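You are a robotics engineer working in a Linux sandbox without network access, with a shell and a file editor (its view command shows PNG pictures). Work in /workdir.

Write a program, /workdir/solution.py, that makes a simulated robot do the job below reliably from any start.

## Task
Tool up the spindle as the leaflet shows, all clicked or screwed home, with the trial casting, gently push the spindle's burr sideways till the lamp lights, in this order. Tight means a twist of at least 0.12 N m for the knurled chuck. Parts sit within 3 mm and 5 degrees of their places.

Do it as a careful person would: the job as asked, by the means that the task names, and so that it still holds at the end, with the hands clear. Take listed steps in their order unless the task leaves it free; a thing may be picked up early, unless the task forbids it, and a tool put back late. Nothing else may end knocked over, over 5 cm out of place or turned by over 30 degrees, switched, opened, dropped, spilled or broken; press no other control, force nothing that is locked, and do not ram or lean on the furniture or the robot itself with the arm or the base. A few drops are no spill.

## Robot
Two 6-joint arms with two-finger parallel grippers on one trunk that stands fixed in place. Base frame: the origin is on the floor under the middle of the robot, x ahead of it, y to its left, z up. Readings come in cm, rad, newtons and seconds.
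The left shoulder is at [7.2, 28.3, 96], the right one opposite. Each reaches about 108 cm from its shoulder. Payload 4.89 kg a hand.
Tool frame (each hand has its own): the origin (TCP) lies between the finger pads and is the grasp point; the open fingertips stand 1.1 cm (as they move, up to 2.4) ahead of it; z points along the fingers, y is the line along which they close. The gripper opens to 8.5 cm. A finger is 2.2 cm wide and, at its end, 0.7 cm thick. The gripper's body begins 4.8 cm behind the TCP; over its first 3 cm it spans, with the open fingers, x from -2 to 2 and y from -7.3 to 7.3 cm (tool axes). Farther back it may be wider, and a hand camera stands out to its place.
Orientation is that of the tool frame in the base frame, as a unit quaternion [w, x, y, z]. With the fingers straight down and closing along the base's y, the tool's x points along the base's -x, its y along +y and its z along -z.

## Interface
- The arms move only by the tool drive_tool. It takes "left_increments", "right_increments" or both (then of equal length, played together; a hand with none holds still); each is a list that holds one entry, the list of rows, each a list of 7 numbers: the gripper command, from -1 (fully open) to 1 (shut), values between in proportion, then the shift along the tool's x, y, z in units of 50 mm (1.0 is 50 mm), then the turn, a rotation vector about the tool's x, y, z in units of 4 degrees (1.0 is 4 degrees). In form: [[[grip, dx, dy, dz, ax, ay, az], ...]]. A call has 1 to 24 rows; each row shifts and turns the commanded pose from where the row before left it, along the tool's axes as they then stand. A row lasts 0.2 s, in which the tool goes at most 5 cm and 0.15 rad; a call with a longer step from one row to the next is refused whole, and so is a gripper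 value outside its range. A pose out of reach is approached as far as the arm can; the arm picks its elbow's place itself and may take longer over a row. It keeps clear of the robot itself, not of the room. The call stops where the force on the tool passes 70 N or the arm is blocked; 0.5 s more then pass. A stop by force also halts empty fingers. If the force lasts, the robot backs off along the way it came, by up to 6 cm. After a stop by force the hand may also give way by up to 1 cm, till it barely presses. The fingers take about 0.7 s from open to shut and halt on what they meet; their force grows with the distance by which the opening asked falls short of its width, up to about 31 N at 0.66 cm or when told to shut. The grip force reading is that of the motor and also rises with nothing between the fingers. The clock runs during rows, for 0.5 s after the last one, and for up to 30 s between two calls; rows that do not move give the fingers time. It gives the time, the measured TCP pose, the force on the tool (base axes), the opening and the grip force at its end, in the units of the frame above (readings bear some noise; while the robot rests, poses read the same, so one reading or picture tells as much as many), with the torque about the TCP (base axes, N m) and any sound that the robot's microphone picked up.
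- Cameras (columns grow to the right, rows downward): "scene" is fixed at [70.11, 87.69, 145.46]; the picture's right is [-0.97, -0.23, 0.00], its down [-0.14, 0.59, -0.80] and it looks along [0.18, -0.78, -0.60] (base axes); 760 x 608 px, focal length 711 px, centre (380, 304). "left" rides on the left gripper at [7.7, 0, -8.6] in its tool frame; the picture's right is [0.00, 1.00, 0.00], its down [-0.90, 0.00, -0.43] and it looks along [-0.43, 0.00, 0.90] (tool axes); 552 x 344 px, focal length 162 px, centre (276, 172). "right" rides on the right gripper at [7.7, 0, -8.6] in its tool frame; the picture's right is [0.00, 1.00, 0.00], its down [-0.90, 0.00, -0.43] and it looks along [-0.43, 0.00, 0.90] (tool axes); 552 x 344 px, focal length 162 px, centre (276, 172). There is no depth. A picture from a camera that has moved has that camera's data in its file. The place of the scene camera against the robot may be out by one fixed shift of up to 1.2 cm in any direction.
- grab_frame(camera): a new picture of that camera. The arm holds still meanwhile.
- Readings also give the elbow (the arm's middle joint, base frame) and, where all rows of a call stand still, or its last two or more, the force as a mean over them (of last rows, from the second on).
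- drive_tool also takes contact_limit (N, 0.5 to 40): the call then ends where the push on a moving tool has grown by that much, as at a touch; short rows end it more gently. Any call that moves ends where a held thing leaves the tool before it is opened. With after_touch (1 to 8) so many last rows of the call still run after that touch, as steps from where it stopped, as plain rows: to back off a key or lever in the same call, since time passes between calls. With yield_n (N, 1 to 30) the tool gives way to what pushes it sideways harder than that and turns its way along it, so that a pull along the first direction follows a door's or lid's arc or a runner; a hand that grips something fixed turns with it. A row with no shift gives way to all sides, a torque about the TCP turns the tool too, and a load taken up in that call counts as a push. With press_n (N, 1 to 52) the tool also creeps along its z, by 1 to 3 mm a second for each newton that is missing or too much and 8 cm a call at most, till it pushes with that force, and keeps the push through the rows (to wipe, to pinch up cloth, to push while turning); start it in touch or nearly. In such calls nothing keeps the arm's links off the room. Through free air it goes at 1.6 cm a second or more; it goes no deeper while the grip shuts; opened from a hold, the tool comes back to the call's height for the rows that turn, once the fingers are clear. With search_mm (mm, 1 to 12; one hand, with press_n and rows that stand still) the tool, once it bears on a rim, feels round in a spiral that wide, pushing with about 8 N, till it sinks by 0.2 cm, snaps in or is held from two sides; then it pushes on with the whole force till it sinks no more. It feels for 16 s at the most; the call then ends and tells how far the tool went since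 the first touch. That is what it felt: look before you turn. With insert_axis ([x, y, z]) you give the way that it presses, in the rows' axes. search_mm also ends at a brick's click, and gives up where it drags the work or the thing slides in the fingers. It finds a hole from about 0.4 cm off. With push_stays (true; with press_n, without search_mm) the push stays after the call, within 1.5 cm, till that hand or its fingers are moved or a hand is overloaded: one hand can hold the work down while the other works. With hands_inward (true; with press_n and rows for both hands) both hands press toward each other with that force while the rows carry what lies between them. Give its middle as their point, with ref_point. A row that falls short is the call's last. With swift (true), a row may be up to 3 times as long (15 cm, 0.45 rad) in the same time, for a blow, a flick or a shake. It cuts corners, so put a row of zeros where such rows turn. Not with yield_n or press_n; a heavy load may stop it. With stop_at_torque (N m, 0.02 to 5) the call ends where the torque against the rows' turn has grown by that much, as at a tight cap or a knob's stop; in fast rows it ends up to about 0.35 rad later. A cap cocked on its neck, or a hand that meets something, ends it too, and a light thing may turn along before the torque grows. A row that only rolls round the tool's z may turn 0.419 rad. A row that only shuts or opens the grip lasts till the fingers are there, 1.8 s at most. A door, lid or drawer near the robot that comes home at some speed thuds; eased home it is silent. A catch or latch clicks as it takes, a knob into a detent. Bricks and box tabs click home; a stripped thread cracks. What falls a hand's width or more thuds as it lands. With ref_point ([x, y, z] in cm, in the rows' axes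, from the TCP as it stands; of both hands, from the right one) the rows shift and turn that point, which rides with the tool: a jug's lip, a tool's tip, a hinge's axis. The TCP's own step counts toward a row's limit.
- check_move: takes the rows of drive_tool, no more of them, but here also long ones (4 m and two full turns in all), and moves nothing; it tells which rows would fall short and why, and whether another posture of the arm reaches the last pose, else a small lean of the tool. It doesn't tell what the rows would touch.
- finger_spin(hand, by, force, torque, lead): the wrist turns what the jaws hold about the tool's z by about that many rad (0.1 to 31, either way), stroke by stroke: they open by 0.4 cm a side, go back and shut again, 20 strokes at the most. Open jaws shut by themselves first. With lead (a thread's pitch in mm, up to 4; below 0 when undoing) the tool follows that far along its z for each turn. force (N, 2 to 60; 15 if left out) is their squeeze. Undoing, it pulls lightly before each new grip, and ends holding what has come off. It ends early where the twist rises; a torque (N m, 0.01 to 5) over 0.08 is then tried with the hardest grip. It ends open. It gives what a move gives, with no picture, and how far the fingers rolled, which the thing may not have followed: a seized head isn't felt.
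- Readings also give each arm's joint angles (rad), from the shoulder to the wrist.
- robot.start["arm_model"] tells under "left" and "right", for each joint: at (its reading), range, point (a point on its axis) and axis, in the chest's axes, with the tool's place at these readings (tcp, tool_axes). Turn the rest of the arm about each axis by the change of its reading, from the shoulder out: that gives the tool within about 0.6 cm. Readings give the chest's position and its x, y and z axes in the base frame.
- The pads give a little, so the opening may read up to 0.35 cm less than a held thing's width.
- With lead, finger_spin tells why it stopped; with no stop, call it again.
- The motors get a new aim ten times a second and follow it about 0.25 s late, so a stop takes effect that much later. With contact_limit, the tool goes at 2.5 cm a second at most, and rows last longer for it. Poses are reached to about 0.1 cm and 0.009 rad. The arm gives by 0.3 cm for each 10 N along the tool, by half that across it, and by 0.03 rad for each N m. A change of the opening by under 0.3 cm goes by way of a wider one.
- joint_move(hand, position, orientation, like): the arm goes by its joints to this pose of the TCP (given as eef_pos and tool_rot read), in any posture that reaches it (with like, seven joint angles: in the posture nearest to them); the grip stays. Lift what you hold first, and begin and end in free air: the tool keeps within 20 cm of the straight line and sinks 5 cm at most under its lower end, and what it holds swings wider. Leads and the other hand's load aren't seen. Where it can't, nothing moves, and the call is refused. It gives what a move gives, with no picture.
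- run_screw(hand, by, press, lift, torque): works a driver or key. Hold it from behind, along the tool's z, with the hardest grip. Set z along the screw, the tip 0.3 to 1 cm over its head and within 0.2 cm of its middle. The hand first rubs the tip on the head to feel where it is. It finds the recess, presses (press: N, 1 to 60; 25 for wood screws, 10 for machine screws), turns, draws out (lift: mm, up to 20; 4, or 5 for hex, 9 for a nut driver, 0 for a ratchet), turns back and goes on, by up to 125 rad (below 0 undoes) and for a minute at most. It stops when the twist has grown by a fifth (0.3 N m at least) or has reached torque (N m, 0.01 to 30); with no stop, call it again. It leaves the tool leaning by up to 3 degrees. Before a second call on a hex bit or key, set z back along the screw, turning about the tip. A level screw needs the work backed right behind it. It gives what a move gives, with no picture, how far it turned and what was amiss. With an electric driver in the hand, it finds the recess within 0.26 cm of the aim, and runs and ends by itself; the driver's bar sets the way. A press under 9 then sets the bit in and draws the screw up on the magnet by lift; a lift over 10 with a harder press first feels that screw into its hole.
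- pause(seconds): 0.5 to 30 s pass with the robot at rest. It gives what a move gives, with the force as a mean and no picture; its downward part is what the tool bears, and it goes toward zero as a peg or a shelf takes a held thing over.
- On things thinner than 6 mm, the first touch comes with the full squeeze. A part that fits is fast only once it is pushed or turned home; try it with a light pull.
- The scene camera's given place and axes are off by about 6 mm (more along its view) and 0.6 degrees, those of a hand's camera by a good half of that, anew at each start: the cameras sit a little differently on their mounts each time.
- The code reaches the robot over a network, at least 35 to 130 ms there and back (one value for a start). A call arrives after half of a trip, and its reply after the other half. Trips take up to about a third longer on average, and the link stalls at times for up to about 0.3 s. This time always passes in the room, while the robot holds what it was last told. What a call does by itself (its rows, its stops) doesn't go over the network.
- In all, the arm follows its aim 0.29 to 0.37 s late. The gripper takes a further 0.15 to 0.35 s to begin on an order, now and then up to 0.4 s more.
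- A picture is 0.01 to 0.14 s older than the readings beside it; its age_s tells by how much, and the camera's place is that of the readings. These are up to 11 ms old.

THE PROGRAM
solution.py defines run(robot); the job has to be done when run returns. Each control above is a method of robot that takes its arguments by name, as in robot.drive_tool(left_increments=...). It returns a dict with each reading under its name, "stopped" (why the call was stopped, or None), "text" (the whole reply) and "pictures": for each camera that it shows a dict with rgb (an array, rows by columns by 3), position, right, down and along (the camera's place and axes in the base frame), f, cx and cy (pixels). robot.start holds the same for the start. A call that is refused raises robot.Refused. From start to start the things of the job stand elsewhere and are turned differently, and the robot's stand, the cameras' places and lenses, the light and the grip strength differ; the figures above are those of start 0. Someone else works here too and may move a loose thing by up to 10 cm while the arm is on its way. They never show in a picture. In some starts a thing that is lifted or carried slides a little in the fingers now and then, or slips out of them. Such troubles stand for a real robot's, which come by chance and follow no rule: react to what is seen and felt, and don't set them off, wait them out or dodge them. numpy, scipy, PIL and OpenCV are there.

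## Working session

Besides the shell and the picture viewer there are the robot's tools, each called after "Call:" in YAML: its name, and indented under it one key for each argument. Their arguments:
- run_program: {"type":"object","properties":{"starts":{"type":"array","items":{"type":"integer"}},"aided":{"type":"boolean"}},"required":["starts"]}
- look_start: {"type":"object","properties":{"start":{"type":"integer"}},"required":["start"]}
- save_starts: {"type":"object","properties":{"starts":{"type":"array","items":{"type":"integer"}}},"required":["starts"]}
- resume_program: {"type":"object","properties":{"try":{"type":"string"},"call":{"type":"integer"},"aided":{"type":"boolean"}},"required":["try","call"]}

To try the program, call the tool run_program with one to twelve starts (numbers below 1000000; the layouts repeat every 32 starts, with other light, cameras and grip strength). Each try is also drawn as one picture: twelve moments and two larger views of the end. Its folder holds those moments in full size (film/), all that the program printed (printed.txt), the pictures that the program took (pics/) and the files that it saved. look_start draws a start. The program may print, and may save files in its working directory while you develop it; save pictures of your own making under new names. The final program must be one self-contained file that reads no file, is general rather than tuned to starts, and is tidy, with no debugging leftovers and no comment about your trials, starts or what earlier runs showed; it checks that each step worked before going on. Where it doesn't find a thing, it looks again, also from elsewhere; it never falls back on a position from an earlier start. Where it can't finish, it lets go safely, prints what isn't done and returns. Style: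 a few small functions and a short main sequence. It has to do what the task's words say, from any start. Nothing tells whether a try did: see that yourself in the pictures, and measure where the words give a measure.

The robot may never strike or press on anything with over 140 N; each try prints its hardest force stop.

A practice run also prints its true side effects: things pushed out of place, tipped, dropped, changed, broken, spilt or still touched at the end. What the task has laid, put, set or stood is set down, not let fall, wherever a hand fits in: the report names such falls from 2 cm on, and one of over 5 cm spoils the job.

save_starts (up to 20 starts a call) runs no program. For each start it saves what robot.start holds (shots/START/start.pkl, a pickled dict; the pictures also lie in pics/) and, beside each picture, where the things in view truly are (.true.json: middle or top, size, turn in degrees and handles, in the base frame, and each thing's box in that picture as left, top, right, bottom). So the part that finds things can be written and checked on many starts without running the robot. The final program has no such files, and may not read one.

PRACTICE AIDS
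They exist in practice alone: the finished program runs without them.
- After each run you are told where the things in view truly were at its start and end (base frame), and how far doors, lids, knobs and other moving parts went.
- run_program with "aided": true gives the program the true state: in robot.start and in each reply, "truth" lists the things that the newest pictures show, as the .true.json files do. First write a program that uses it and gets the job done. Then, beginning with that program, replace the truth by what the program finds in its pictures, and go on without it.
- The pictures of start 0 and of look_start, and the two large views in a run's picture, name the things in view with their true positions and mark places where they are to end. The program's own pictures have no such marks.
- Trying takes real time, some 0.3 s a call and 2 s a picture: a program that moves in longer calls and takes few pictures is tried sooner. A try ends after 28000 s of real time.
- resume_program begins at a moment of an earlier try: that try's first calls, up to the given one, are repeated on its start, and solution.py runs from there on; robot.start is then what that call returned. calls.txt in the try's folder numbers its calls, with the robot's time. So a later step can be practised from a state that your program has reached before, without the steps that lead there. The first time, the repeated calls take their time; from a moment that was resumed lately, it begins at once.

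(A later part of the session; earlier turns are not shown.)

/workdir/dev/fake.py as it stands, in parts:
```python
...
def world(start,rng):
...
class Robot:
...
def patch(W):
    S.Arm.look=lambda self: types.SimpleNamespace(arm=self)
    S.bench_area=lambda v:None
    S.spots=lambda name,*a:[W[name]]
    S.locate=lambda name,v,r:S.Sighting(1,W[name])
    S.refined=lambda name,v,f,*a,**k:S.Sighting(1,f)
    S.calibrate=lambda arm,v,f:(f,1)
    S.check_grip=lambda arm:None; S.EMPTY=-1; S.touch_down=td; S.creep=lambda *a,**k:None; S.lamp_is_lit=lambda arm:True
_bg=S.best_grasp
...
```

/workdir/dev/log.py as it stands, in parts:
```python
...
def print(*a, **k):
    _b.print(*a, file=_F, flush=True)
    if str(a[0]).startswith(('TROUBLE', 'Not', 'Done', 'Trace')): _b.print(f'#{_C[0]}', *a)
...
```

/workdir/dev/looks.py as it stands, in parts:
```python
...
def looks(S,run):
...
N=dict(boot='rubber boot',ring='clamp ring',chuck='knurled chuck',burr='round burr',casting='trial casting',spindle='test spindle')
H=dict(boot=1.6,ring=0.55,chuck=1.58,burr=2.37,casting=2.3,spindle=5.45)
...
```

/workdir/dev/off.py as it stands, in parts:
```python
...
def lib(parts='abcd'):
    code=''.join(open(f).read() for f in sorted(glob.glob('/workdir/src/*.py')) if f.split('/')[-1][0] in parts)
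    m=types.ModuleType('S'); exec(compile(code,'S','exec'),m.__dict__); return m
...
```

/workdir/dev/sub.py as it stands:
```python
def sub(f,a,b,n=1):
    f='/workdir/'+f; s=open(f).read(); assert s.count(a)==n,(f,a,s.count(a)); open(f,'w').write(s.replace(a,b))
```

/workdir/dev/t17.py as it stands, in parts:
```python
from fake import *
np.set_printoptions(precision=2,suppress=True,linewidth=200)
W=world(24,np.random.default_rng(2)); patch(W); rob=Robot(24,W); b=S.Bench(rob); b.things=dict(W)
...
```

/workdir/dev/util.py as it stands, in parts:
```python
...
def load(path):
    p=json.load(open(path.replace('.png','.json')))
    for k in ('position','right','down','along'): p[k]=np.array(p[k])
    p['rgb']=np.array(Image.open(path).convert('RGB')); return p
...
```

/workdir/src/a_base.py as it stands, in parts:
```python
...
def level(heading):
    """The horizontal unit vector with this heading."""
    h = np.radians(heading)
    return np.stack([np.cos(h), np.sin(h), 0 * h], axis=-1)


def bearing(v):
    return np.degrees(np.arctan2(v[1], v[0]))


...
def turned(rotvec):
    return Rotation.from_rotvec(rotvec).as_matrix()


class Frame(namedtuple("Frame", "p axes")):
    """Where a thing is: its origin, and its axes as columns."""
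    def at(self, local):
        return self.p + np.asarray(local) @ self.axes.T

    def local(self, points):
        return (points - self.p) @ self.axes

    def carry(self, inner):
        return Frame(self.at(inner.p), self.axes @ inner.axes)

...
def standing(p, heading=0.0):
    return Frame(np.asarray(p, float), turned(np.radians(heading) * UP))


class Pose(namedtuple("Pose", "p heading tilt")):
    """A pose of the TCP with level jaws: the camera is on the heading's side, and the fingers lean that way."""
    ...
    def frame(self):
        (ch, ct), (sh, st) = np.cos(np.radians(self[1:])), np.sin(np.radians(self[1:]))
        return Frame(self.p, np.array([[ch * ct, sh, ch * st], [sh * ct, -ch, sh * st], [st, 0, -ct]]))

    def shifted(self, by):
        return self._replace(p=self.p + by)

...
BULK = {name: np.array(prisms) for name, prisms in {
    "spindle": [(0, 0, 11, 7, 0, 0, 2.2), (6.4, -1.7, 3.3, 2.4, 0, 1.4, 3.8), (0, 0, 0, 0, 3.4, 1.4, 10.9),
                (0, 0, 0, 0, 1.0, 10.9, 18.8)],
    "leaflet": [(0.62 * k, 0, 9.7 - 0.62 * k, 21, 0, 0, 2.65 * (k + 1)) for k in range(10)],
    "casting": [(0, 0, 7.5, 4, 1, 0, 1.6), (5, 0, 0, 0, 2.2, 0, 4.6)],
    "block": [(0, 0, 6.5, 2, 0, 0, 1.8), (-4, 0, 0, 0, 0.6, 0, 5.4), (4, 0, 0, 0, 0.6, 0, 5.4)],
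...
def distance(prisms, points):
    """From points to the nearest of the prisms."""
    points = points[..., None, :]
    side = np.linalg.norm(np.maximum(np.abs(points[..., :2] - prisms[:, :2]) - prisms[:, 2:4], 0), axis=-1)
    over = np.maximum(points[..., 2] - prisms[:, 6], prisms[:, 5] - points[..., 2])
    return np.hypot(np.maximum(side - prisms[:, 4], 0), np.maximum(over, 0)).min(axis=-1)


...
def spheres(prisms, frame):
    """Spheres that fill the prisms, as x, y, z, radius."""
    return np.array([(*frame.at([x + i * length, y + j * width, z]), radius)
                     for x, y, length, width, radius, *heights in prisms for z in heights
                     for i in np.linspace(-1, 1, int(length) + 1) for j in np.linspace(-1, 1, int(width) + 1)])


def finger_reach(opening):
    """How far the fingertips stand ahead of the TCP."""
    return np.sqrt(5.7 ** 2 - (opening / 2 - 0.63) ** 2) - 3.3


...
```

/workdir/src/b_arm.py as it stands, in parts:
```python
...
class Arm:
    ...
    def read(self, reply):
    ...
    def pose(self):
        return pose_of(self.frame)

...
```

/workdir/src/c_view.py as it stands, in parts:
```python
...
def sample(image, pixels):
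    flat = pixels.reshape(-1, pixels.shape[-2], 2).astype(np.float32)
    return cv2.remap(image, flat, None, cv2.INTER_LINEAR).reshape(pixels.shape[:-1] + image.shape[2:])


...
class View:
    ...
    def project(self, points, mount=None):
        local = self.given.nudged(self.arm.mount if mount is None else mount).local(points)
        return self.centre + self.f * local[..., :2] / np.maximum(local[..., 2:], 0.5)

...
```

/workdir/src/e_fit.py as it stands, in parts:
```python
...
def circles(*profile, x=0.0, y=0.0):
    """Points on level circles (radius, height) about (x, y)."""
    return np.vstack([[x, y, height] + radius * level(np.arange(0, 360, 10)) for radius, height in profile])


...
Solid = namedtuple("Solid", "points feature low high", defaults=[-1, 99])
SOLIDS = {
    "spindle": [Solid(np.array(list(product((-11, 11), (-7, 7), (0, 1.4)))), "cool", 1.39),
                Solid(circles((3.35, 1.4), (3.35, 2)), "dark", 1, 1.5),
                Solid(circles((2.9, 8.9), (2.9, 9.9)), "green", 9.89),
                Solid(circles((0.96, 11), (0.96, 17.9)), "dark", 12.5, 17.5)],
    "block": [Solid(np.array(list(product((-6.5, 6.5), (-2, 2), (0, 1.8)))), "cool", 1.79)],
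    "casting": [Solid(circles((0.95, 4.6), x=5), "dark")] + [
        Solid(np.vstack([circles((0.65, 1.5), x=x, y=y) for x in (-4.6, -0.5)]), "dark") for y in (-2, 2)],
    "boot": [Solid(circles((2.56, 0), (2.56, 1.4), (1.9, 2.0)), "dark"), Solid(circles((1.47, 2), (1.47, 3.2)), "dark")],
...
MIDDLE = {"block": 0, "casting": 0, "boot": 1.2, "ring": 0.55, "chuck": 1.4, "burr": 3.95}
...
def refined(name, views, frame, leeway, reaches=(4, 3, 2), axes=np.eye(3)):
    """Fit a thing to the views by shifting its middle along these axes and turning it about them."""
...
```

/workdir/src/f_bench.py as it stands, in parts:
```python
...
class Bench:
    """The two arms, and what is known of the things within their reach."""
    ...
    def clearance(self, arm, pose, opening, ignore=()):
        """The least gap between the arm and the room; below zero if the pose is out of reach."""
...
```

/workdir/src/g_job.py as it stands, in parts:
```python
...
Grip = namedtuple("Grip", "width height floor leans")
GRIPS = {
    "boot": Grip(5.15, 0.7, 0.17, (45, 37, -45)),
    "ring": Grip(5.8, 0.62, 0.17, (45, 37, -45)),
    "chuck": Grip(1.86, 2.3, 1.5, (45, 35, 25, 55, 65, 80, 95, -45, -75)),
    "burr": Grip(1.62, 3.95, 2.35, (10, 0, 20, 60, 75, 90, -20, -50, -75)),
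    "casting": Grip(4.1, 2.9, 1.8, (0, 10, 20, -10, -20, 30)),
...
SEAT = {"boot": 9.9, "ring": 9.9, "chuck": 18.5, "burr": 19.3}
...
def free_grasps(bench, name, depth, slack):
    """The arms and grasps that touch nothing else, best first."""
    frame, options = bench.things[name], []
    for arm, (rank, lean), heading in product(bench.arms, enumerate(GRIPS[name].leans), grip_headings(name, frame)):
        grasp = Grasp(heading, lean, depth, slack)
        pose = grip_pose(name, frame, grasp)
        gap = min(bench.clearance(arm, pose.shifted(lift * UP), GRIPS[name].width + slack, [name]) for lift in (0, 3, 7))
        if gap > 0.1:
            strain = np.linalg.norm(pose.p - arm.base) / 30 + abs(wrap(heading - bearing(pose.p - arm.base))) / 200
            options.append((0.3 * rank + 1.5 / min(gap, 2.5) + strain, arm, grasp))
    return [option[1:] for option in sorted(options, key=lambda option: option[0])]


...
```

View /workdir/dev/v.png

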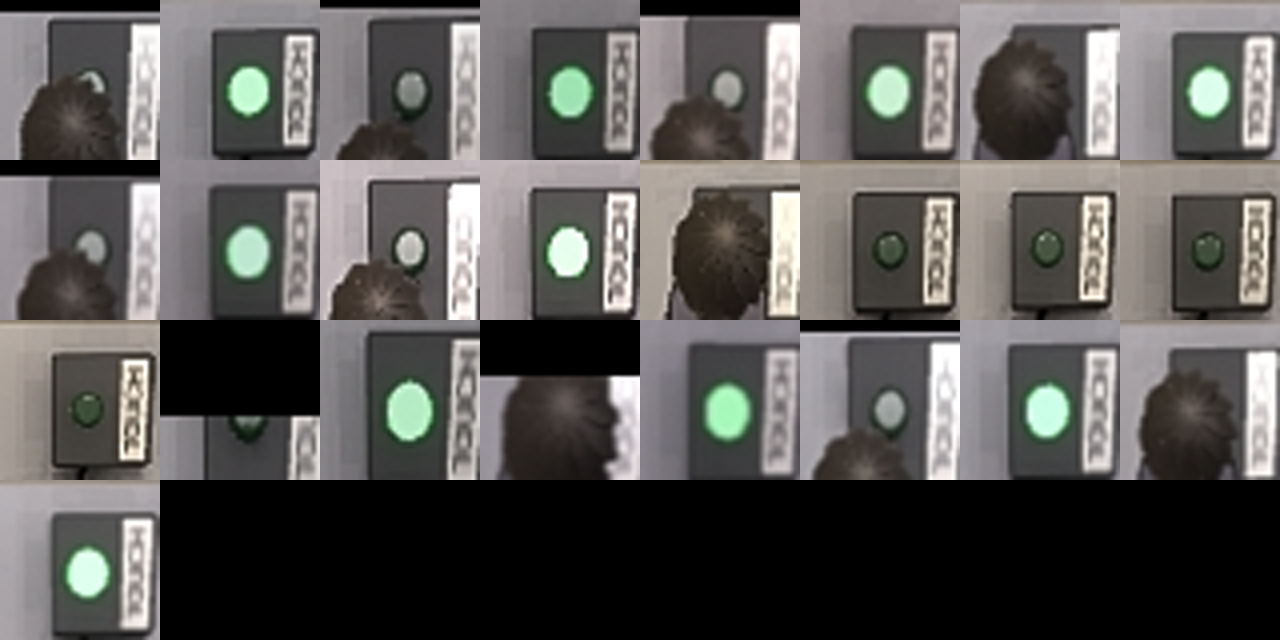

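```bash
cd /workdir && cat > dev/t20.py <<'E'
from looks import *
S=lib('abcdefg'); ims=[]
for run in sorted(glob.glob('/workdir/runs/02[78]_*')):
    try: L=looks(S,run)
    except Exception as e: continue
    for l in L:
        if l['load'] and l['load'][0]=='casting' and np.linalg.norm((l['frame'][0]-l['spindle'][0])[:2])<15:
            v=l['view'](); px=v.project(v.arm.spindle.at([7.4,-0.8,3.6]+S.circles(*[(r,0) for r in np.arange(0.1,1,0.1)])))
            g=S.sample(v.green,px); d=S.sample(v.dark,px)
            print(run[-7:],l['call'],l['by'][:4],np.percentile(g*(d<0.3),[75,90,97]),np.percentile(g,[75,90,97]), ((g>0.1)&(d<0.3)).mean().round(2))
E
cd dev && python t20.py
```

```text
start20 204 insp [ 0. -0.  0.] [-0.01 -0.    0.  ] 0.0
start20 207 lamp [0.25 0.25 0.26] [0.25 0.25 0.26] 0.84
start29 231 insp [ 0.   -0.    0.01] [0.   0.02 0.04] 0.0
start29 234 lamp [0.37 0.37 0.38] [0.37 0.37 0.38] 0.82
_start5 181 insp [ 0. -0.  0.] [-0.01  0.    0.01] 0.0
_start5 184 lamp [0.2  0.22 0.26] [0.2  0.22 0.26] 0.84
_start9 209 insp [ 0. -0.  0.] [-0.02 -0.02 -0.02] 0.0
_start9 212 lamp [0.13 0.17 0.2 ] [0.14 0.17 0.2 ] 0.8
start15 190 insp [ 0. -0.  0.] [-0.01 -0.    0.  ] 0.0
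start15 193 lamp [0.19 0.22 0.25] [0.19 0.22 0.25] 0.84
start16 188 insp [0.   0.   0.01] [0.01 0.02 0.03] 0.0
start16 191 lamp [0.08 0.1  0.16] [0.08 0.13 0.17] 0.1
_start2 199 insp [ 0. -0.  0.] [-0.02 -0.01 -0.01] 0.0
_start2 202 lamp [0. 0. 0.] [0.06 0.07 0.07] 0.0
_start2 204 lamp [0. 0. 0.] [0.07 0.08 0.08] 0.0
_start2 206 lamp [0. 0. 0.] [0.07 0.08 0.08] 0.0
_start2 208 lamp [0. 0. 0.] [0.08 0.09 0.1 ] 0.0
start20 190 insp [0. 0. 0.] [0.   0.03 0.06] 0.0
start20 193 lamp [0.24 0.25 0.25] [0.24 0.25 0.25] 0.8
start21 227 insp [ 0. -0.  0.] [-0.02 -0.02  0.  ] 0.0
start21 230 lamp [0.45 0.45 0.46] [0.45 0.45 0.46] 0.85
start27 191 insp [0.   0.   0.01] [0.   0.01 0.03] 0.0
start27 194 lamp [0.19 0.21 0.24] [0.19 0.21 0.24] 0.86
_start9 225 insp [ 0. -0.  0.] [-0.02 -0.02 -0.01] 0.0
_start9 228 lamp [0.14 0.19 0.25] [0.15 0.19 0.25] 0.41
```

```bash
cd /workdir && rm -rf src_old3 && cp -r src src_old3 && cat > dev/e16.py <<'E'
from sub import sub
sub('src/a_base.py','''    "spindle": [(0, 0, 11, 7, 0, 0, 2.2), (6.4, -1.7, 3.3, 2.4, 0, 1.4, 3.8), (0, 0, 0, 0, 3.4, 1.4, 10.9),
                (0, 0, 0, 0, 1.0, 10.9, 18.8)],''','''    "spindle": [(0, 0, 11, 7, 0, 0, 1.4), (7.1, -1.3, 2.4, 2.4, 0, 1.4, 3.8), (0, 0, 0, 0, 3.4, 1.4, 10.9),
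                (0, 0, 0, 0, 1.0, 10.9, 18.8), *((x, y, 0, 0, 1, 1.4, 2.4) for x in (-9.6, 9.6) for y in (-5.6, 5.6))],''')
sub('src/e_fit.py','''Solid(circles((0.95, 4.6), x=5), "dark")''','''Solid(circles((0.97, 4.6), x=5), "dark")''')
sub('src/e_fit.py','''circles((0.65, 1.5), x=x, y=y) for x in (-4.6, -0.5)''','''circles((0.66, 1.52), x=x, y=y) for x in (-4.7, -0.41)''')
sub('src/g_job.py','''Grip(5.15, 0.7, 0.17, (45, 37, -45))''','''Grip(5.15, 0.7, 0.17, (45, 37, -45, -65, -75))''')
sub('src/g_job.py','''(45, 35, 25, 55, 65, 80, 95, -45, -75)''','''(45, 35, 25, 55, 65, 75, -45, -60, -75, -90, -100)''')
sub('src/g_job.py','''(10, 0, 20, 60, 75, 90, -20, -50, -75)''','''(10, 0, 20, 45, 60, 75, -20, -45, -60, -75, -90, -100)''')
E
cd dev && python e16.py && cat t17.py; cat > t21.py <<'E'
"how many fallen poses can be taken"
from fake import *
name=sys.argv[1]; lean=float(sys.argv[2]); rng=np.random.default_rng(5); ok=0;n=0
for k in range(int(sys.argv[3])):
    start=int(rng.integers(32)); W=world(start,rng); patch(W); rob=Robot(start,W); b=S.Bench(rob); b.things=dict(W)
    for a in b.arms: a.spindle=W['spindle']; a.frame=a.rest.frame; a.opening=0
    for m in ['boot','ring','chuck','burr']:
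        if m==name: break
        b.things[m]=S.standing(W['spindle'].at(S.SEAT[m]*S.UP))
    s=rng.uniform(); p=W[name].p*s+W['spindle'].p*(1-s)+np.r_[rng.normal(0,7,2),0]
    if p[0]<W['spindle'].p[0]-13: continue
    axes=S.turned(np.radians(lean)*S.level(rng.uniform(0,360)))
    low=min((q.points@axes[2]).min() for q in S.SOLIDS[name])
    on=S.distance(S.BULK['spindle'][:1],W['spindle'].local(p))==0
    f=S.Frame((p-S.MIDDLE[name]*axes[:,2])*[1,1,0]+(74+1.4*on-low)*S.UP,axes)
    sp=S.spheres(S.BULK[name],f)
    if min((S.distance(S.BULK[m][int(m=='spindle' and on):],fr.local(sp[:,:3]))-sp[:,3]).min() for m,fr in b.things.items() if m!=name)<0: continue
    b.things[name]=f; G.clear() if 'G' in globals() else None; t=time.time(); n+=1
    try: a,g=_bg(b,name); r=f'{a.side[0]} lean {g.lean} depth {g.depth}'; ok+=1
    except S.Trouble: r='NONE free %d'%sum(len(S.free_grasps(b,name,*ds)) for ds in((2,1.8),(0.35,1)))
    print(start,p[:2].round(0),'plate' if on else '',round(S.bearing(axes[:,2])),r,round(time.time()-t,1))
print(ok,n)
E
sed -i 's/^from fake import \*/from fake import *\nfrom fake import _bg/' t21.py; python t21.py chuck 98 90 | grep -E "NONE|^[0-9]+ [0-9]+$|plate"
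```

```text
from fake import *
np.set_printoptions(precision=2,suppress=True,linewidth=200)
W=world(24,np.random.default_rng(2)); patch(W); rob=Robot(24,W); b=S.Bench(rob); b.things=dict(W)
for n in('boot','ring'): b.things[n]=S.standing(W['spindle'].at(9.9*S.UP))
for a in b.arms: a.spindle=W['spindle']
import re
l=[l for l in open('/workdir/runs/030_start24/log.txt') if 'locate chuck' in l][0]; p,ax=[np.array(x.split(),float) for x in re.findall(r'\[(.*?)\]',l)]
f=S.Frame(p,S.turned(np.arccos(ax[2])*S.level(S.bearing(ax)+90)))
for a in b.arms:
  for h in S.grip_headings('chuck',f):
    for lean in (45,55,65,80,95,110,-45,-60,-75,-90):
        p=S.grip_pose('chuck',f,S.Grasp(h,lean,2,1.8)); t=p.frame
        if abs(p.tilt)<70: print(a.side,round(h),lean,round(p.tilt),a.links(t) is not None and round(a.links(t)[-1]),round(b.clearance(a,p,3.66,['chuck']),2),S.fitting_heading(b,a,S.Load('chuck',t.relative(f)),p))
a=b.arms[0]
for tilt in (45,55,65,75,85,95,105,-45,-60,-75,-90):
    print(tilt,[ (h,round(b.clearance(a,S.Pose(W['spindle'].at(21*S.UP),h,tilt),4,['spindle','boot','ring']),1)) for h in range(-180,180,20) if b.clearance(a,S.Pose(W['spindle'].at(21*S.UP),h,tilt),4,['spindle','boot','ring'])>-1])
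25 [78. -8.] plate 110 NONE free 0 0.6
21 [78. 10.] plate 77 NONE free 0 0.4
3 [95. -3.]  31 NONE free 0 0.3
29 [90.  4.]  -75 NONE free 0 0.2
23 [86. -2.]  4 NONE free 2 0.4
14 [91.  3.]  -53 NONE free 0 0.2
20 [101. -14.]  3 NONE free 0 0.2
29 [81.  7.] plate 116 NONE free 0 0.5
31 [80.  8.] plate 86 NONE free 0 0.5
3 [ 88. -18.]  110 NONE free 0 0.6
2 [101.  -9.]  113 NONE free 0 0.2
28 [90.  9.]  11 NONE free 2 0.3
18 [80. -2.] plate -29 NONE free 0 0.4
6 [80.  3.] plate 61 NONE free 0 0.5
30 [94. -4.]  -11 NONE free 0 0.2
23 [85. 11.]  104 NONE free 0 0.4
2 [83. -7.] plate -86 NONE free 0 0.4
17 [ 96. -15.]  82 NONE free 0 0.2
8 [65.  2.]  73 NONE free 0 0.5
29 [94. 12.]  170 NONE free 0 0.4
20 [96.  6.]  -167 NONE free 0 0.5
29 50
```

```bash
cd /workdir && for r in runs/028_start*; do echo -n "$r: "; grep -A2 "look: held" $r/log.txt | grep "fit" | awk '{printf "%s%s ", (p==$1?"/":substr($3,1,2)), $5; p=$1}'; echo; done; grep -h -B1 -A2 "look: held chuck" runs/028_start2/log.txt runs/028_start24/log.txt | cut -c1-200; grep -h "finge" runs/028_start15/log.txt | cut -c1-330
```

```text
runs/028_start15: bo0.90 /0.90 ri0.53 /0.54 ch0.78 /0.78 bu0.62 /0.62 ca0.62 /0.72 ca0.60 /0.69 ca0.52 /0.64 
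runs/028_start16: bo0.90 /0.91 ri0.49 /0.54 ch0.79 /0.80 bu0.70 /0.69 ca0.73 /0.81 ca0.58 /0.63 ca0.72 /0.80 
runs/028_start2: bo0.90 /0.90 ri0.65 /0.72 ch0.53 /0.56 bu0.69 /0.72 ca0.17 /0.62 ca0.25 /0.42 
runs/028_start20: bo0.91 /0.91 ri0.55 /0.59 ch0.78 /0.79 bu0.72 /0.72 ca0.18 /0.87 ca0.44 /0.69 
runs/028_start21: bo0.90 /0.90 ri0.62 /0.49 ch0.73 /0.78 bu0.69 /0.76 ca0.75 /0.70 ca0.56 /0.67 ca0.65 /0.67 
runs/028_start24: bo0.91 /0.91 ri0.38 /0.60 ch0.02 /0.03 ch0.73 /0.74 
runs/028_start27: bo0.90 /0.90 ri0.63 /0.59 ch0.77 /0.77 bu0.57 /0.60 ca0.64 /0.79 ca0.50 /0.63 ca0.36 /0.72 
runs/028_start9: bo0.90 /0.90 ri0.59 /0.57 ch0.76 /0.76 bu0.58 /0.55 ca0.15 /0.55 ca0.45 /0.52 ca0.56 /0.63 
  #133 t285.7 r drive3  p[ 97.57 -21.78  83.08] h-10 t35 F[-0.1  0.1 -0.3] w1.84 foot [ 17.97 -24.82   5.  ] 
  #134 look: held chuck true-spindle [ 18.  -24.9   6.6] tilt 0 in tool [-1.06  0.05  2.28]
  #134 fit chuck share 0.53 err [ 0.08  0.13 -0.02] tilt est 0.2 true 0
  #134 fit chuck share 0.56 err [ 0.05  0.09 -0.51] tilt est 1.4 true 0
--
  #136 t290.9 r drive2  p[79.61  2.82 99.93] h-10 t35 F[-0.5  0.2 -1.4] w1.84 foot [ 0.02 -0.17 21.85] 
  #137 look: held chuck true-spindle [ 0.  -0.2 23.1] tilt 5 in tool [-1.32 -0.05  2.53]
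  #138 t291.9 r joint0  p[79.71  3.44 98.87] h-10 t35 F[ 0.1  0.3 -1.1] w1.84 foot [ 0.12  0.45 20.79] 
  #139 t292.8 r joint0  p[79.74  3.43 98.52] h-10 t35 F[ 0.6  0.2 -0.1] w1.84 foot [ 0.14  0.45 20.44] 
--
  #163 t332.6 r drive3  p[90.42 -9.43 83.  ] h50 t45 F[-0.3 -1.1  0.3] w1.8 foot [ 16.12 -16.73   5.01] 
  #164 look: held chuck true-spindle [ 15.3 -20.1   2.4] tilt 33 in tool [-6.16  1.64  3.17]
  #164 fit chuck share 0.02 err [0.7  3.41 4.19] tilt est 0.1 true 33
  #164 fit chuck share 0.03 err [0.53 3.2  4.15] tilt est 2.6 true 33
--
  #201 t398.3 r drive3  p[ 89.78 -12.24  83.02] h40 t35 F[-0.3 -0.8 -1.7] w1.81 foot [ 15.37 -19.97   5.03] 
  #202 look: held chuck true-spindle [ 15.2 -19.8   6.6] tilt 1 in tool [-0.9  -0.06  2.33]
  #202 fit chuck share 0.73 err [-0.11 -0.02  0.01] tilt est 0.0 true 1
  #202 fit chuck share 0.74 err [-0.09 -0.04  0.03] tilt est 1.3 true 1
  #149 t353.9 r finge0 by=20 torqu=0.18 p[74.99 -2.01 94.2 ] h50 t-1 F[ 0.1 -0.6  0.5] w3.58  fingers rolled: 17.977 / strokes: 7
   keys ['stopped', 'text', 't', 'chest position', 'chest axes', 'fingers rolled', 'strokes', 'truth', 'pictures']
  #150 t401.1 r finge0 by=20 torqu=0.18 p[74.96 -1.95 94.04] h-124 t1 F[0.5 0.6 0.7] w3.64  fingers rolled: 7.069 / strokes: 5 / stopped: the twist at the wrist rose to the torque asked for
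   keys ['stopped', 'text', 't', 'chest position', 'chest axes', 'fingers rolled', 'strokes', 'truth', 'pictures']
```

```bash
cd /workdir/dev && cat > t22.py <<'E'
from looks import *
S=lib('abcdefg')
for run in sorted(glob.glob('/workdir/runs/02[78]_*')):
    try: L=looks(S,run)
    except Exception as e: continue
    out=[]; ref={}
    for l in L:
        if l['load'] and l['load'][0]!='casting' and N[l['load'][0]] in l['truth']:
            name=l['load'][0]; t=l['truth'][N[name]]; tool=S.Frame(*l['frame']); loc=tool.local(np.array(t['centre']))
            if l['by']=='inspect_load': ref[name]=loc; continue
            v=l['view'](); arm=v.arm; frame=arm.frame.carry(arm.load.frame); axes=S.standing(frame.p,arm.pose.heading).axes
            kept=S.refined(name,[v],frame,np.array([0.1,0.1,0,0.03*(name=="burr"),0,0]),(4,2,2),axes)
            slid=S.refined(name,[v],frame,np.array([0.4,0.1,0.4,0.05,0.15,0.02]),(10,6,3,2),axes)
            e=lambda f:((f.at(H[name]*S.UP)-t['centre'])@axes).round(2)
            if name in('chuck','burr') or np.linalg.norm(loc-ref[name])>0.2: print(run[-7:],name,'moved',(loc-ref[name]).round(1),'tilt',t['tilt'],'was',e(frame),'kept %.2f'%kept.share,e(kept.frame),'slid %.2f'%slid.share,e(slid.frame),round(np.degrees(np.arccos(slid.frame.axes[2,2]))))
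E
python t22.py
```

```text
_start2 chuck moved [-0.2 -0.1  0.4] tilt 3 was [ 0.17 -0.06  0.45] kept 0.27 [ 0.27 -0.09  0.45] slid 0.46 [ 0.1  -0.09  0.25] 5
_start2 chuck moved [-0.1 -0.1  0.4] tilt 0 was [ 0.08 -0.05  0.46] kept 0.22 [-0.03 -0.04  0.46] slid 0.50 [ 0.02 -0.08  0.01] 5
_start2 chuck moved [-0.2  0.   0.4] tilt 0 was [0.16 0.05 0.48] kept 0.16 [0.13 0.26 0.48] slid 0.52 [ 0.06 -0.02  0.03] 5
_start2 chuck moved [-0.2 -0.1  0.4] tilt 1 was [ 0.14 -0.05  0.43] kept 0.13 [0.16 0.11 0.43] slid 0.54 [ 0.   -0.17 -0.26] 4
_start2 chuck moved [-0.1 -0.   0.5] tilt 0 was [ 0.06 -0.01  0.48] kept 0.15 [0.13 0.13 0.48] slid 0.54 [-0.03 -0.11 -0.1 ] 4
_start2 chuck moved [-0.2  0.   0.4] tilt 1 was [0.15 0.03 0.49] kept 0.16 [0.14 0.23 0.49] slid 0.54 [ 0.01 -0.04 -0.17] 4
_start2 chuck moved [-0.2  0.   0.5] tilt 1 was [0.14 0.03 0.5 ] kept 0.13 [0.13 0.24 0.5 ] slid 0.55 [ 0.01 -0.07 -0.2 ] 4
_start2 chuck moved [-0.  0.  0.] tilt 0 was [ 0.18 -0.06 -0.03] kept 0.31 [ 0.19 -0.14 -0.03] slid 0.52 [ 0.02 -0.12 -0.25] 4
start20 chuck moved [0.  0.  0.1] tilt 2 was [0.03 0.18 0.11] kept 0.51 [0.05 0.15 0.11] slid 0.77 [ 0.17  0.14 -0.31] 1
start20 chuck moved [-0.   0.   0.1] tilt 0 was [0.04 0.17 0.15] kept 0.55 [0.12 0.11 0.15] slid 0.78 [ 0.21  0.12 -0.25] 0
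start20 chuck moved [-0.  -0.   0.1] tilt 0 was [-0.    0.15  0.17] kept 0.56 [0.1  0.1  0.17] slid 0.79 [ 0.19  0.1  -0.27] 0
start20 chuck moved [-0.  -0.   0.1] tilt 0 was [0.05 0.13 0.15] kept 0.61 [0.14 0.07 0.15] slid 0.78 [ 0.23  0.07 -0.23] 0
start20 chuck moved [-0.  -0.   0.1] tilt 0 was [0.06 0.14 0.14] kept 0.53 [0.15 0.08 0.14] slid 0.76 [ 0.25  0.07 -0.27] 1
start20 burr moved [-0.1 -0.1 -0. ] tilt 1 was [ 0.12 -0.02 -0.05] kept 0.48 [ 0.11 -0.01 -0.05] slid 0.28 [0.13 0.2  0.26] 9
start24 chuck moved [-0.1 -0.   0.1] tilt 2 was [-0.04  0.09  0.24] kept 0.50 [-0.01  0.08  0.24] slid 0.68 [0.42 0.05 0.71] 15
start24 chuck moved [-0.1  0.  -0. ] tilt 0 was [-0.01  0.13  0.17] kept 0.51 [-0.07  0.13  0.17] slid 0.63 [0.37 0.13 0.71] 15
start24 chuck moved [-0.2 -0.  -0. ] tilt 0 was [0.08 0.1  0.19] kept 0.45 [0.02 0.14 0.19] slid 0.66 [0.41 0.09 0.58] 14
start24 chuck moved [-0.1 -0.  -0. ] tilt 0 was [0.01 0.1  0.16] kept 0.54 [-0.03  0.11  0.16] slid 0.68 [0.44 0.01 0.69] 17
start24 chuck moved [-0.1 -0.1  0.1] tilt 0 was [-0.03  0.06  0.24] kept 0.66 [-0.05  0.11  0.24] slid 0.60 [-0.36  0.09 -1.02] 7
start24 chuck moved [-0.1 -0.   0.1] tilt 0 was [-0.04  0.09  0.26] kept 0.61 [-0.11  0.13  0.26] slid 0.63 [-0.4   0.1  -0.96] 7
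start24 chuck moved [-0.1 -0.   0.1] tilt 0 was [-0.04  0.09  0.26] kept 0.54 [-0.11  0.12  0.26] slid 0.61 [0.37 0.12 0.94] 17
start24 chuck moved [ 0. -0.  0.] tilt 2 was [-0.05  0.06  0.28] kept 0.49 [0.01 0.09 0.28] slid 0.65 [0.43 0.07 0.7 ] 15
start24 chuck moved [0.  0.1 0. ] tilt 0 was [-0.04  0.16  0.26] kept 0.52 [-0.07  0.1   0.26] slid 0.60 [0.36 0.13 0.79] 15
start24 chuck moved [ 0.   0.1 -0. ] tilt 0 was [-0.    0.18  0.2 ] kept 0.43 [-0.02  0.17  0.2 ] slid 0.68 [0.37 0.15 0.58] 14
start24 chuck moved [-0.  0.  0.] tilt 1 was [-0.03  0.13  0.29] kept 0.46 [-0.05  0.14  0.29] slid 0.66 [0.38 0.07 0.62] 17
start24 chuck moved [0.1 0.  0.1] tilt 0 was [-0.08  0.14  0.27] kept 0.59 [-0.1   0.15  0.27] slid 0.57 [-0.42  0.14 -1.04] 7
start24 chuck moved [0. 0. 0.] tilt 0 was [-0.04  0.12  0.28] kept 0.53 [-0.09  0.13  0.28] slid 0.56 [-0.4   0.1  -0.99] 7
start24 chuck moved [ 0. -0.  0.] tilt 0 was [-0.02  0.09  0.26] kept 0.53 [-0.06  0.1   0.26] slid 0.43 [-0.29  0.09 -0.51] 5
start29 ring moved [-0.3 -0.   0.2] tilt 3 was [0.12 0.01 0.25] kept 0.24 [ 0.09 -0.01  0.25] slid 0.35 [-0.22  0.15  0.74] 25
start29 chuck moved [-0.1 -0.1 -0. ] tilt 0 was [ 0.1  -0.02 -0.05] kept 0.44 [ 0.16 -0.03 -0.05] slid 0.63 [ 0.04 -0.01 -0.14] 4
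start29 burr moved [-0.  -0.   0.1] tilt 1 was [0.14 0.   0.03] kept 0.48 [0.15 0.04 0.03] slid 0.53 [0.34 0.04 0.17] 4
_start5 chuck moved [0. 0. 0.] tilt 0 was [-0.1  -0.01 -0.04] kept 0.65 [-0.11  0.01 -0.04] slid 0.76 [-0.01 -0.02 -0.56] 1
_start5 burr moved [-0.  -0.1  0. ] tilt 1 was [0.06 0.04 0.01] kept 0.35 [0.13 0.05 0.01] slid 0.38 [ 0.14  0.05 -0.17] 4
_start9 chuck moved [ 0.1 -0.   0. ] tilt 0 was [-0.04 -0.08 -0.05] kept 0.74 [-0.02 -0.13 -0.05] slid 0.72 [ 0.02 -0.11 -0.27] 1
_start9 burr moved [ 0. -0.  0.] tilt 2 was [-0.03 -0.09  0.  ] kept 0.38 [-0.03 -0.17 -0.  ] slid 0.35 [ 0.31 -0.1   0.02] 12
start15 chuck moved [-0.   0.   0.1] tilt 0 was [ 0.12 -0.08  0.06] kept 0.66 [ 0.12 -0.13  0.06] slid 0.60 [ 0.32 -0.06 -0.67] 5
start15 burr moved [-0.  0.  0.] tilt 1 was [ 0.06 -0.12 -0.02] kept 0.62 [ 0.08 -0.13 -0.02] slid 0.60 [ 0.09 -0.12 -0.06] 0
start16 chuck moved [-0.  0.  0.] tilt 0 was [-0.12  0.05 -0.05] kept 0.73 [-0.06  0.14 -0.05] slid 0.63 [-0.49  0.16  0.44] 16
start16 burr moved [ 0.  -0.1  0.1] tilt 1 was [-0.02  0.05  0.09] kept 0.62 [-0.01  0.03  0.09] slid 0.64 [-0.02  0.04  0.14] 2
_start2 chuck moved [-0.3 -0.1  0.2] tilt 5 was [0.12 0.04 0.33] kept 0.50 [0.06 0.   0.33] slid 0.75 [ 0.33  0.06 -0.31] 17
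_start2 burr moved [-0.   0.1 -0.1] tilt 4 was [ 0.15 -0.06 -0.13] kept 0.59 [-0.05 -0.11 -0.13] slid 0.61 [ 0.28 -0.11 -0.56] 4
start20 chuck moved [ 0.1 -0.1 -0. ] tilt 1 was [-0.02  0.08 -0.06] kept 0.47 [ 0.07  0.05 -0.06] slid 0.80 [ 0.49  0.08 -1.69] 6
start20 burr moved [-0.1 -0.1 -0. ] tilt 1 was [ 0.07 -0.04  0.03] kept 0.60 [0.12 0.   0.03] slid 0.66 [0.43 0.03 0.02] 12
start21 chuck moved [-0. -0.  0.] tilt 0 was [ 0.02 -0.05  0.04] kept 0.62 [ 0.01 -0.17  0.04] slid 0.72 [ 0.31 -0.09 -1.24] 6
start21 burr moved [-0.1 -0.1 -0.1] tilt 1 was [ 0.1   0.02 -0.09] kept 0.72 [-0.05  0.01 -0.09] slid 0.74 [-0.07  0.01 -0.1 ] 1
start24 boot moved [-0.2 -0.  -0.1] tilt 0 was [ 0.22  0.06 -0.01] kept 0.90 [-0.07  0.07 -0.01] slid 0.90 [-0.05  0.1   0.08] 2
start27 chuck moved [-0.  0.  0.] tilt 0 was [ 0.05 -0.1   0.03] kept 0.59 [-0.02 -0.18  0.03] slid 0.66 [ 0.16 -0.05 -0.66] 4
start27 burr moved [-0.1  0.1  0. ] tilt 1 was [ 0.04 -0.04 -0.02] kept 0.50 [ 0.03 -0.08 -0.02] slid 0.50 [ 0.18 -0.05 -0.3 ] 0
_start9 chuck moved [-0.1  0.1  0.1] tilt 0 was [ 0.07 -0.07 -0.02] kept 0.66 [ 0.04 -0.14 -0.02] slid 0.74 [ 0.39 -0.1  -1.21] 7
_start9 burr moved [ 0.  -0.   0.1] tilt 1 was [-0.03 -0.14 -0.  ] kept 0.41 [-0.02 -0.2  -0.  ] slid 0.46 [ 0.1  -0.1  -0.04] 6
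```

```bash
cd /workdir/dev && sed -i 's/if gap > 0.1:/if gap > 0.05:/' ../src/g_job.py && python - <<'E'
s=open('t21.py').read()
s=s.replace("""r='NONE free %d'%sum(len(S.free_grasps(b,name,*ds)) for ds in((2,1.8),(0.35,1)))""","""r='NONE '+loosegrab(b,name,f)""")
s=s.replace("name=sys.argv[1];","""def loosegrab(b,name,f):
    global extra
    o=[]
    for a in b.arms:
        for turn in range(0,360,90):
            for tilt in (0,20,35,50,62,-20,-35,-50):
                w=(3.15 if turn%180 else 2.4)
                pose=S.Pose(f.at(S.MIDDLE[name]*S.UP),S.bearing(f.axes[:,2])+turn,tilt); reach=S.finger_reach(w)
                pose=pose.shifted(pose.frame.axes@[0,0,0.7-reach]); tips=pose.frame.at([[-1.1,0,reach],[1.1,0,reach]])
                pose=pose.shifted(max(74+1.4*on+0.15-tips[:,2].min(),0)*S.UP)
                if min(b.clearance(a,pose.shifted(l*S.UP),w+1.2,[name]) for l in(0,3,6))>0.05: o.append(f'{a.side[0]}{turn}/{tilt}')
    extra+=bool(o); return ' '.join(o[:6])
extra=0
name=sys.argv[1];""").replace("print(ok,n)","print(ok,extra,n)")
open('t21.py','w').write(s)
E
python t21.py chuck 98 150 | grep -E "NONE|^[0-9]+ [0-9]+ [0-9]+$|plate"
```

```text
25 [78. -8.] plate 110 NONE  0.7
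21 [78. 10.] plate 77 NONE l90/20 0.5
3 [95. -3.]  31 NONE r0/20 r0/35 r0/50 r180/-20 r180/-35 l90/-35 0.2
29 [90.  4.]  -75 NONE r270/-20 l0/20 l0/35 l0/50 l180/-20 l180/-35 0.3
23 [86. -2.]  4 NONE r0/0 r0/20 r0/35 r90/0 r90/20 r90/35 0.5
14 [91.  3.]  -53 NONE r90/20 r270/-20 l0/20 l180/-20 0.3
20 [101. -14.]  3 NONE r180/-20 0.2
29 [81.  7.] plate 116 NONE r0/20 r0/35 r0/50 r0/62 r180/-20 r180/-35 0.5
31 [80.  8.] plate 86 NONE  0.4
3 [ 88. -18.]  110 NONE r0/0 r0/20 r0/35 r0/50 r90/0 r180/0 0.5
2 [101.  -9.]  113 NONE r90/-35 r90/-50 0.2
28 [90.  9.]  11 NONE r0/20 r180/-20 l0/0 l0/20 l180/0 l180/-20 0.4
18 [80. -2.] plate -29 NONE r0/0 r0/-20 0.4
6 [80.  3.] plate 61 NONE r0/35 r180/-35 r270/0 0.5
30 [94. -4.]  -11 NONE r90/20 r90/35 r90/50 r90/62 r270/-20 r270/-35 0.3
23 [85. 11.]  104 NONE r0/50 r0/62 r180/-50 l270/0 0.4
2 [83. -7.] plate -86 NONE r90/20 r270/0 r270/-20 l90/20 l270/-20 0.5
17 [ 96. -15.]  82 NONE r0/20 r0/35 r0/50 r0/62 r90/-20 r90/-35 0.2
8 [65.  2.]  73 NONE r90/0 r90/20 r90/-20 r90/-35 r90/-50 r270/0 0.6
29 [94. 12.]  170 NONE  0.3
20 [96.  6.]  -167 NONE l90/50 l180/20 0.5
27 [88.  7.]  3 NONE r0/20 r0/35 r90/35 r90/50 r90/62 r180/-20 0.5
20 [73. -9.]  -13 NONE r0/0 r0/20 r0/35 r0/50 r180/0 r180/-20 0.5
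3 [ 90. -10.]  51 NONE r0/0 r0/20 r0/35 r0/50 r180/0 r180/-20 0.4
59 21 83
```

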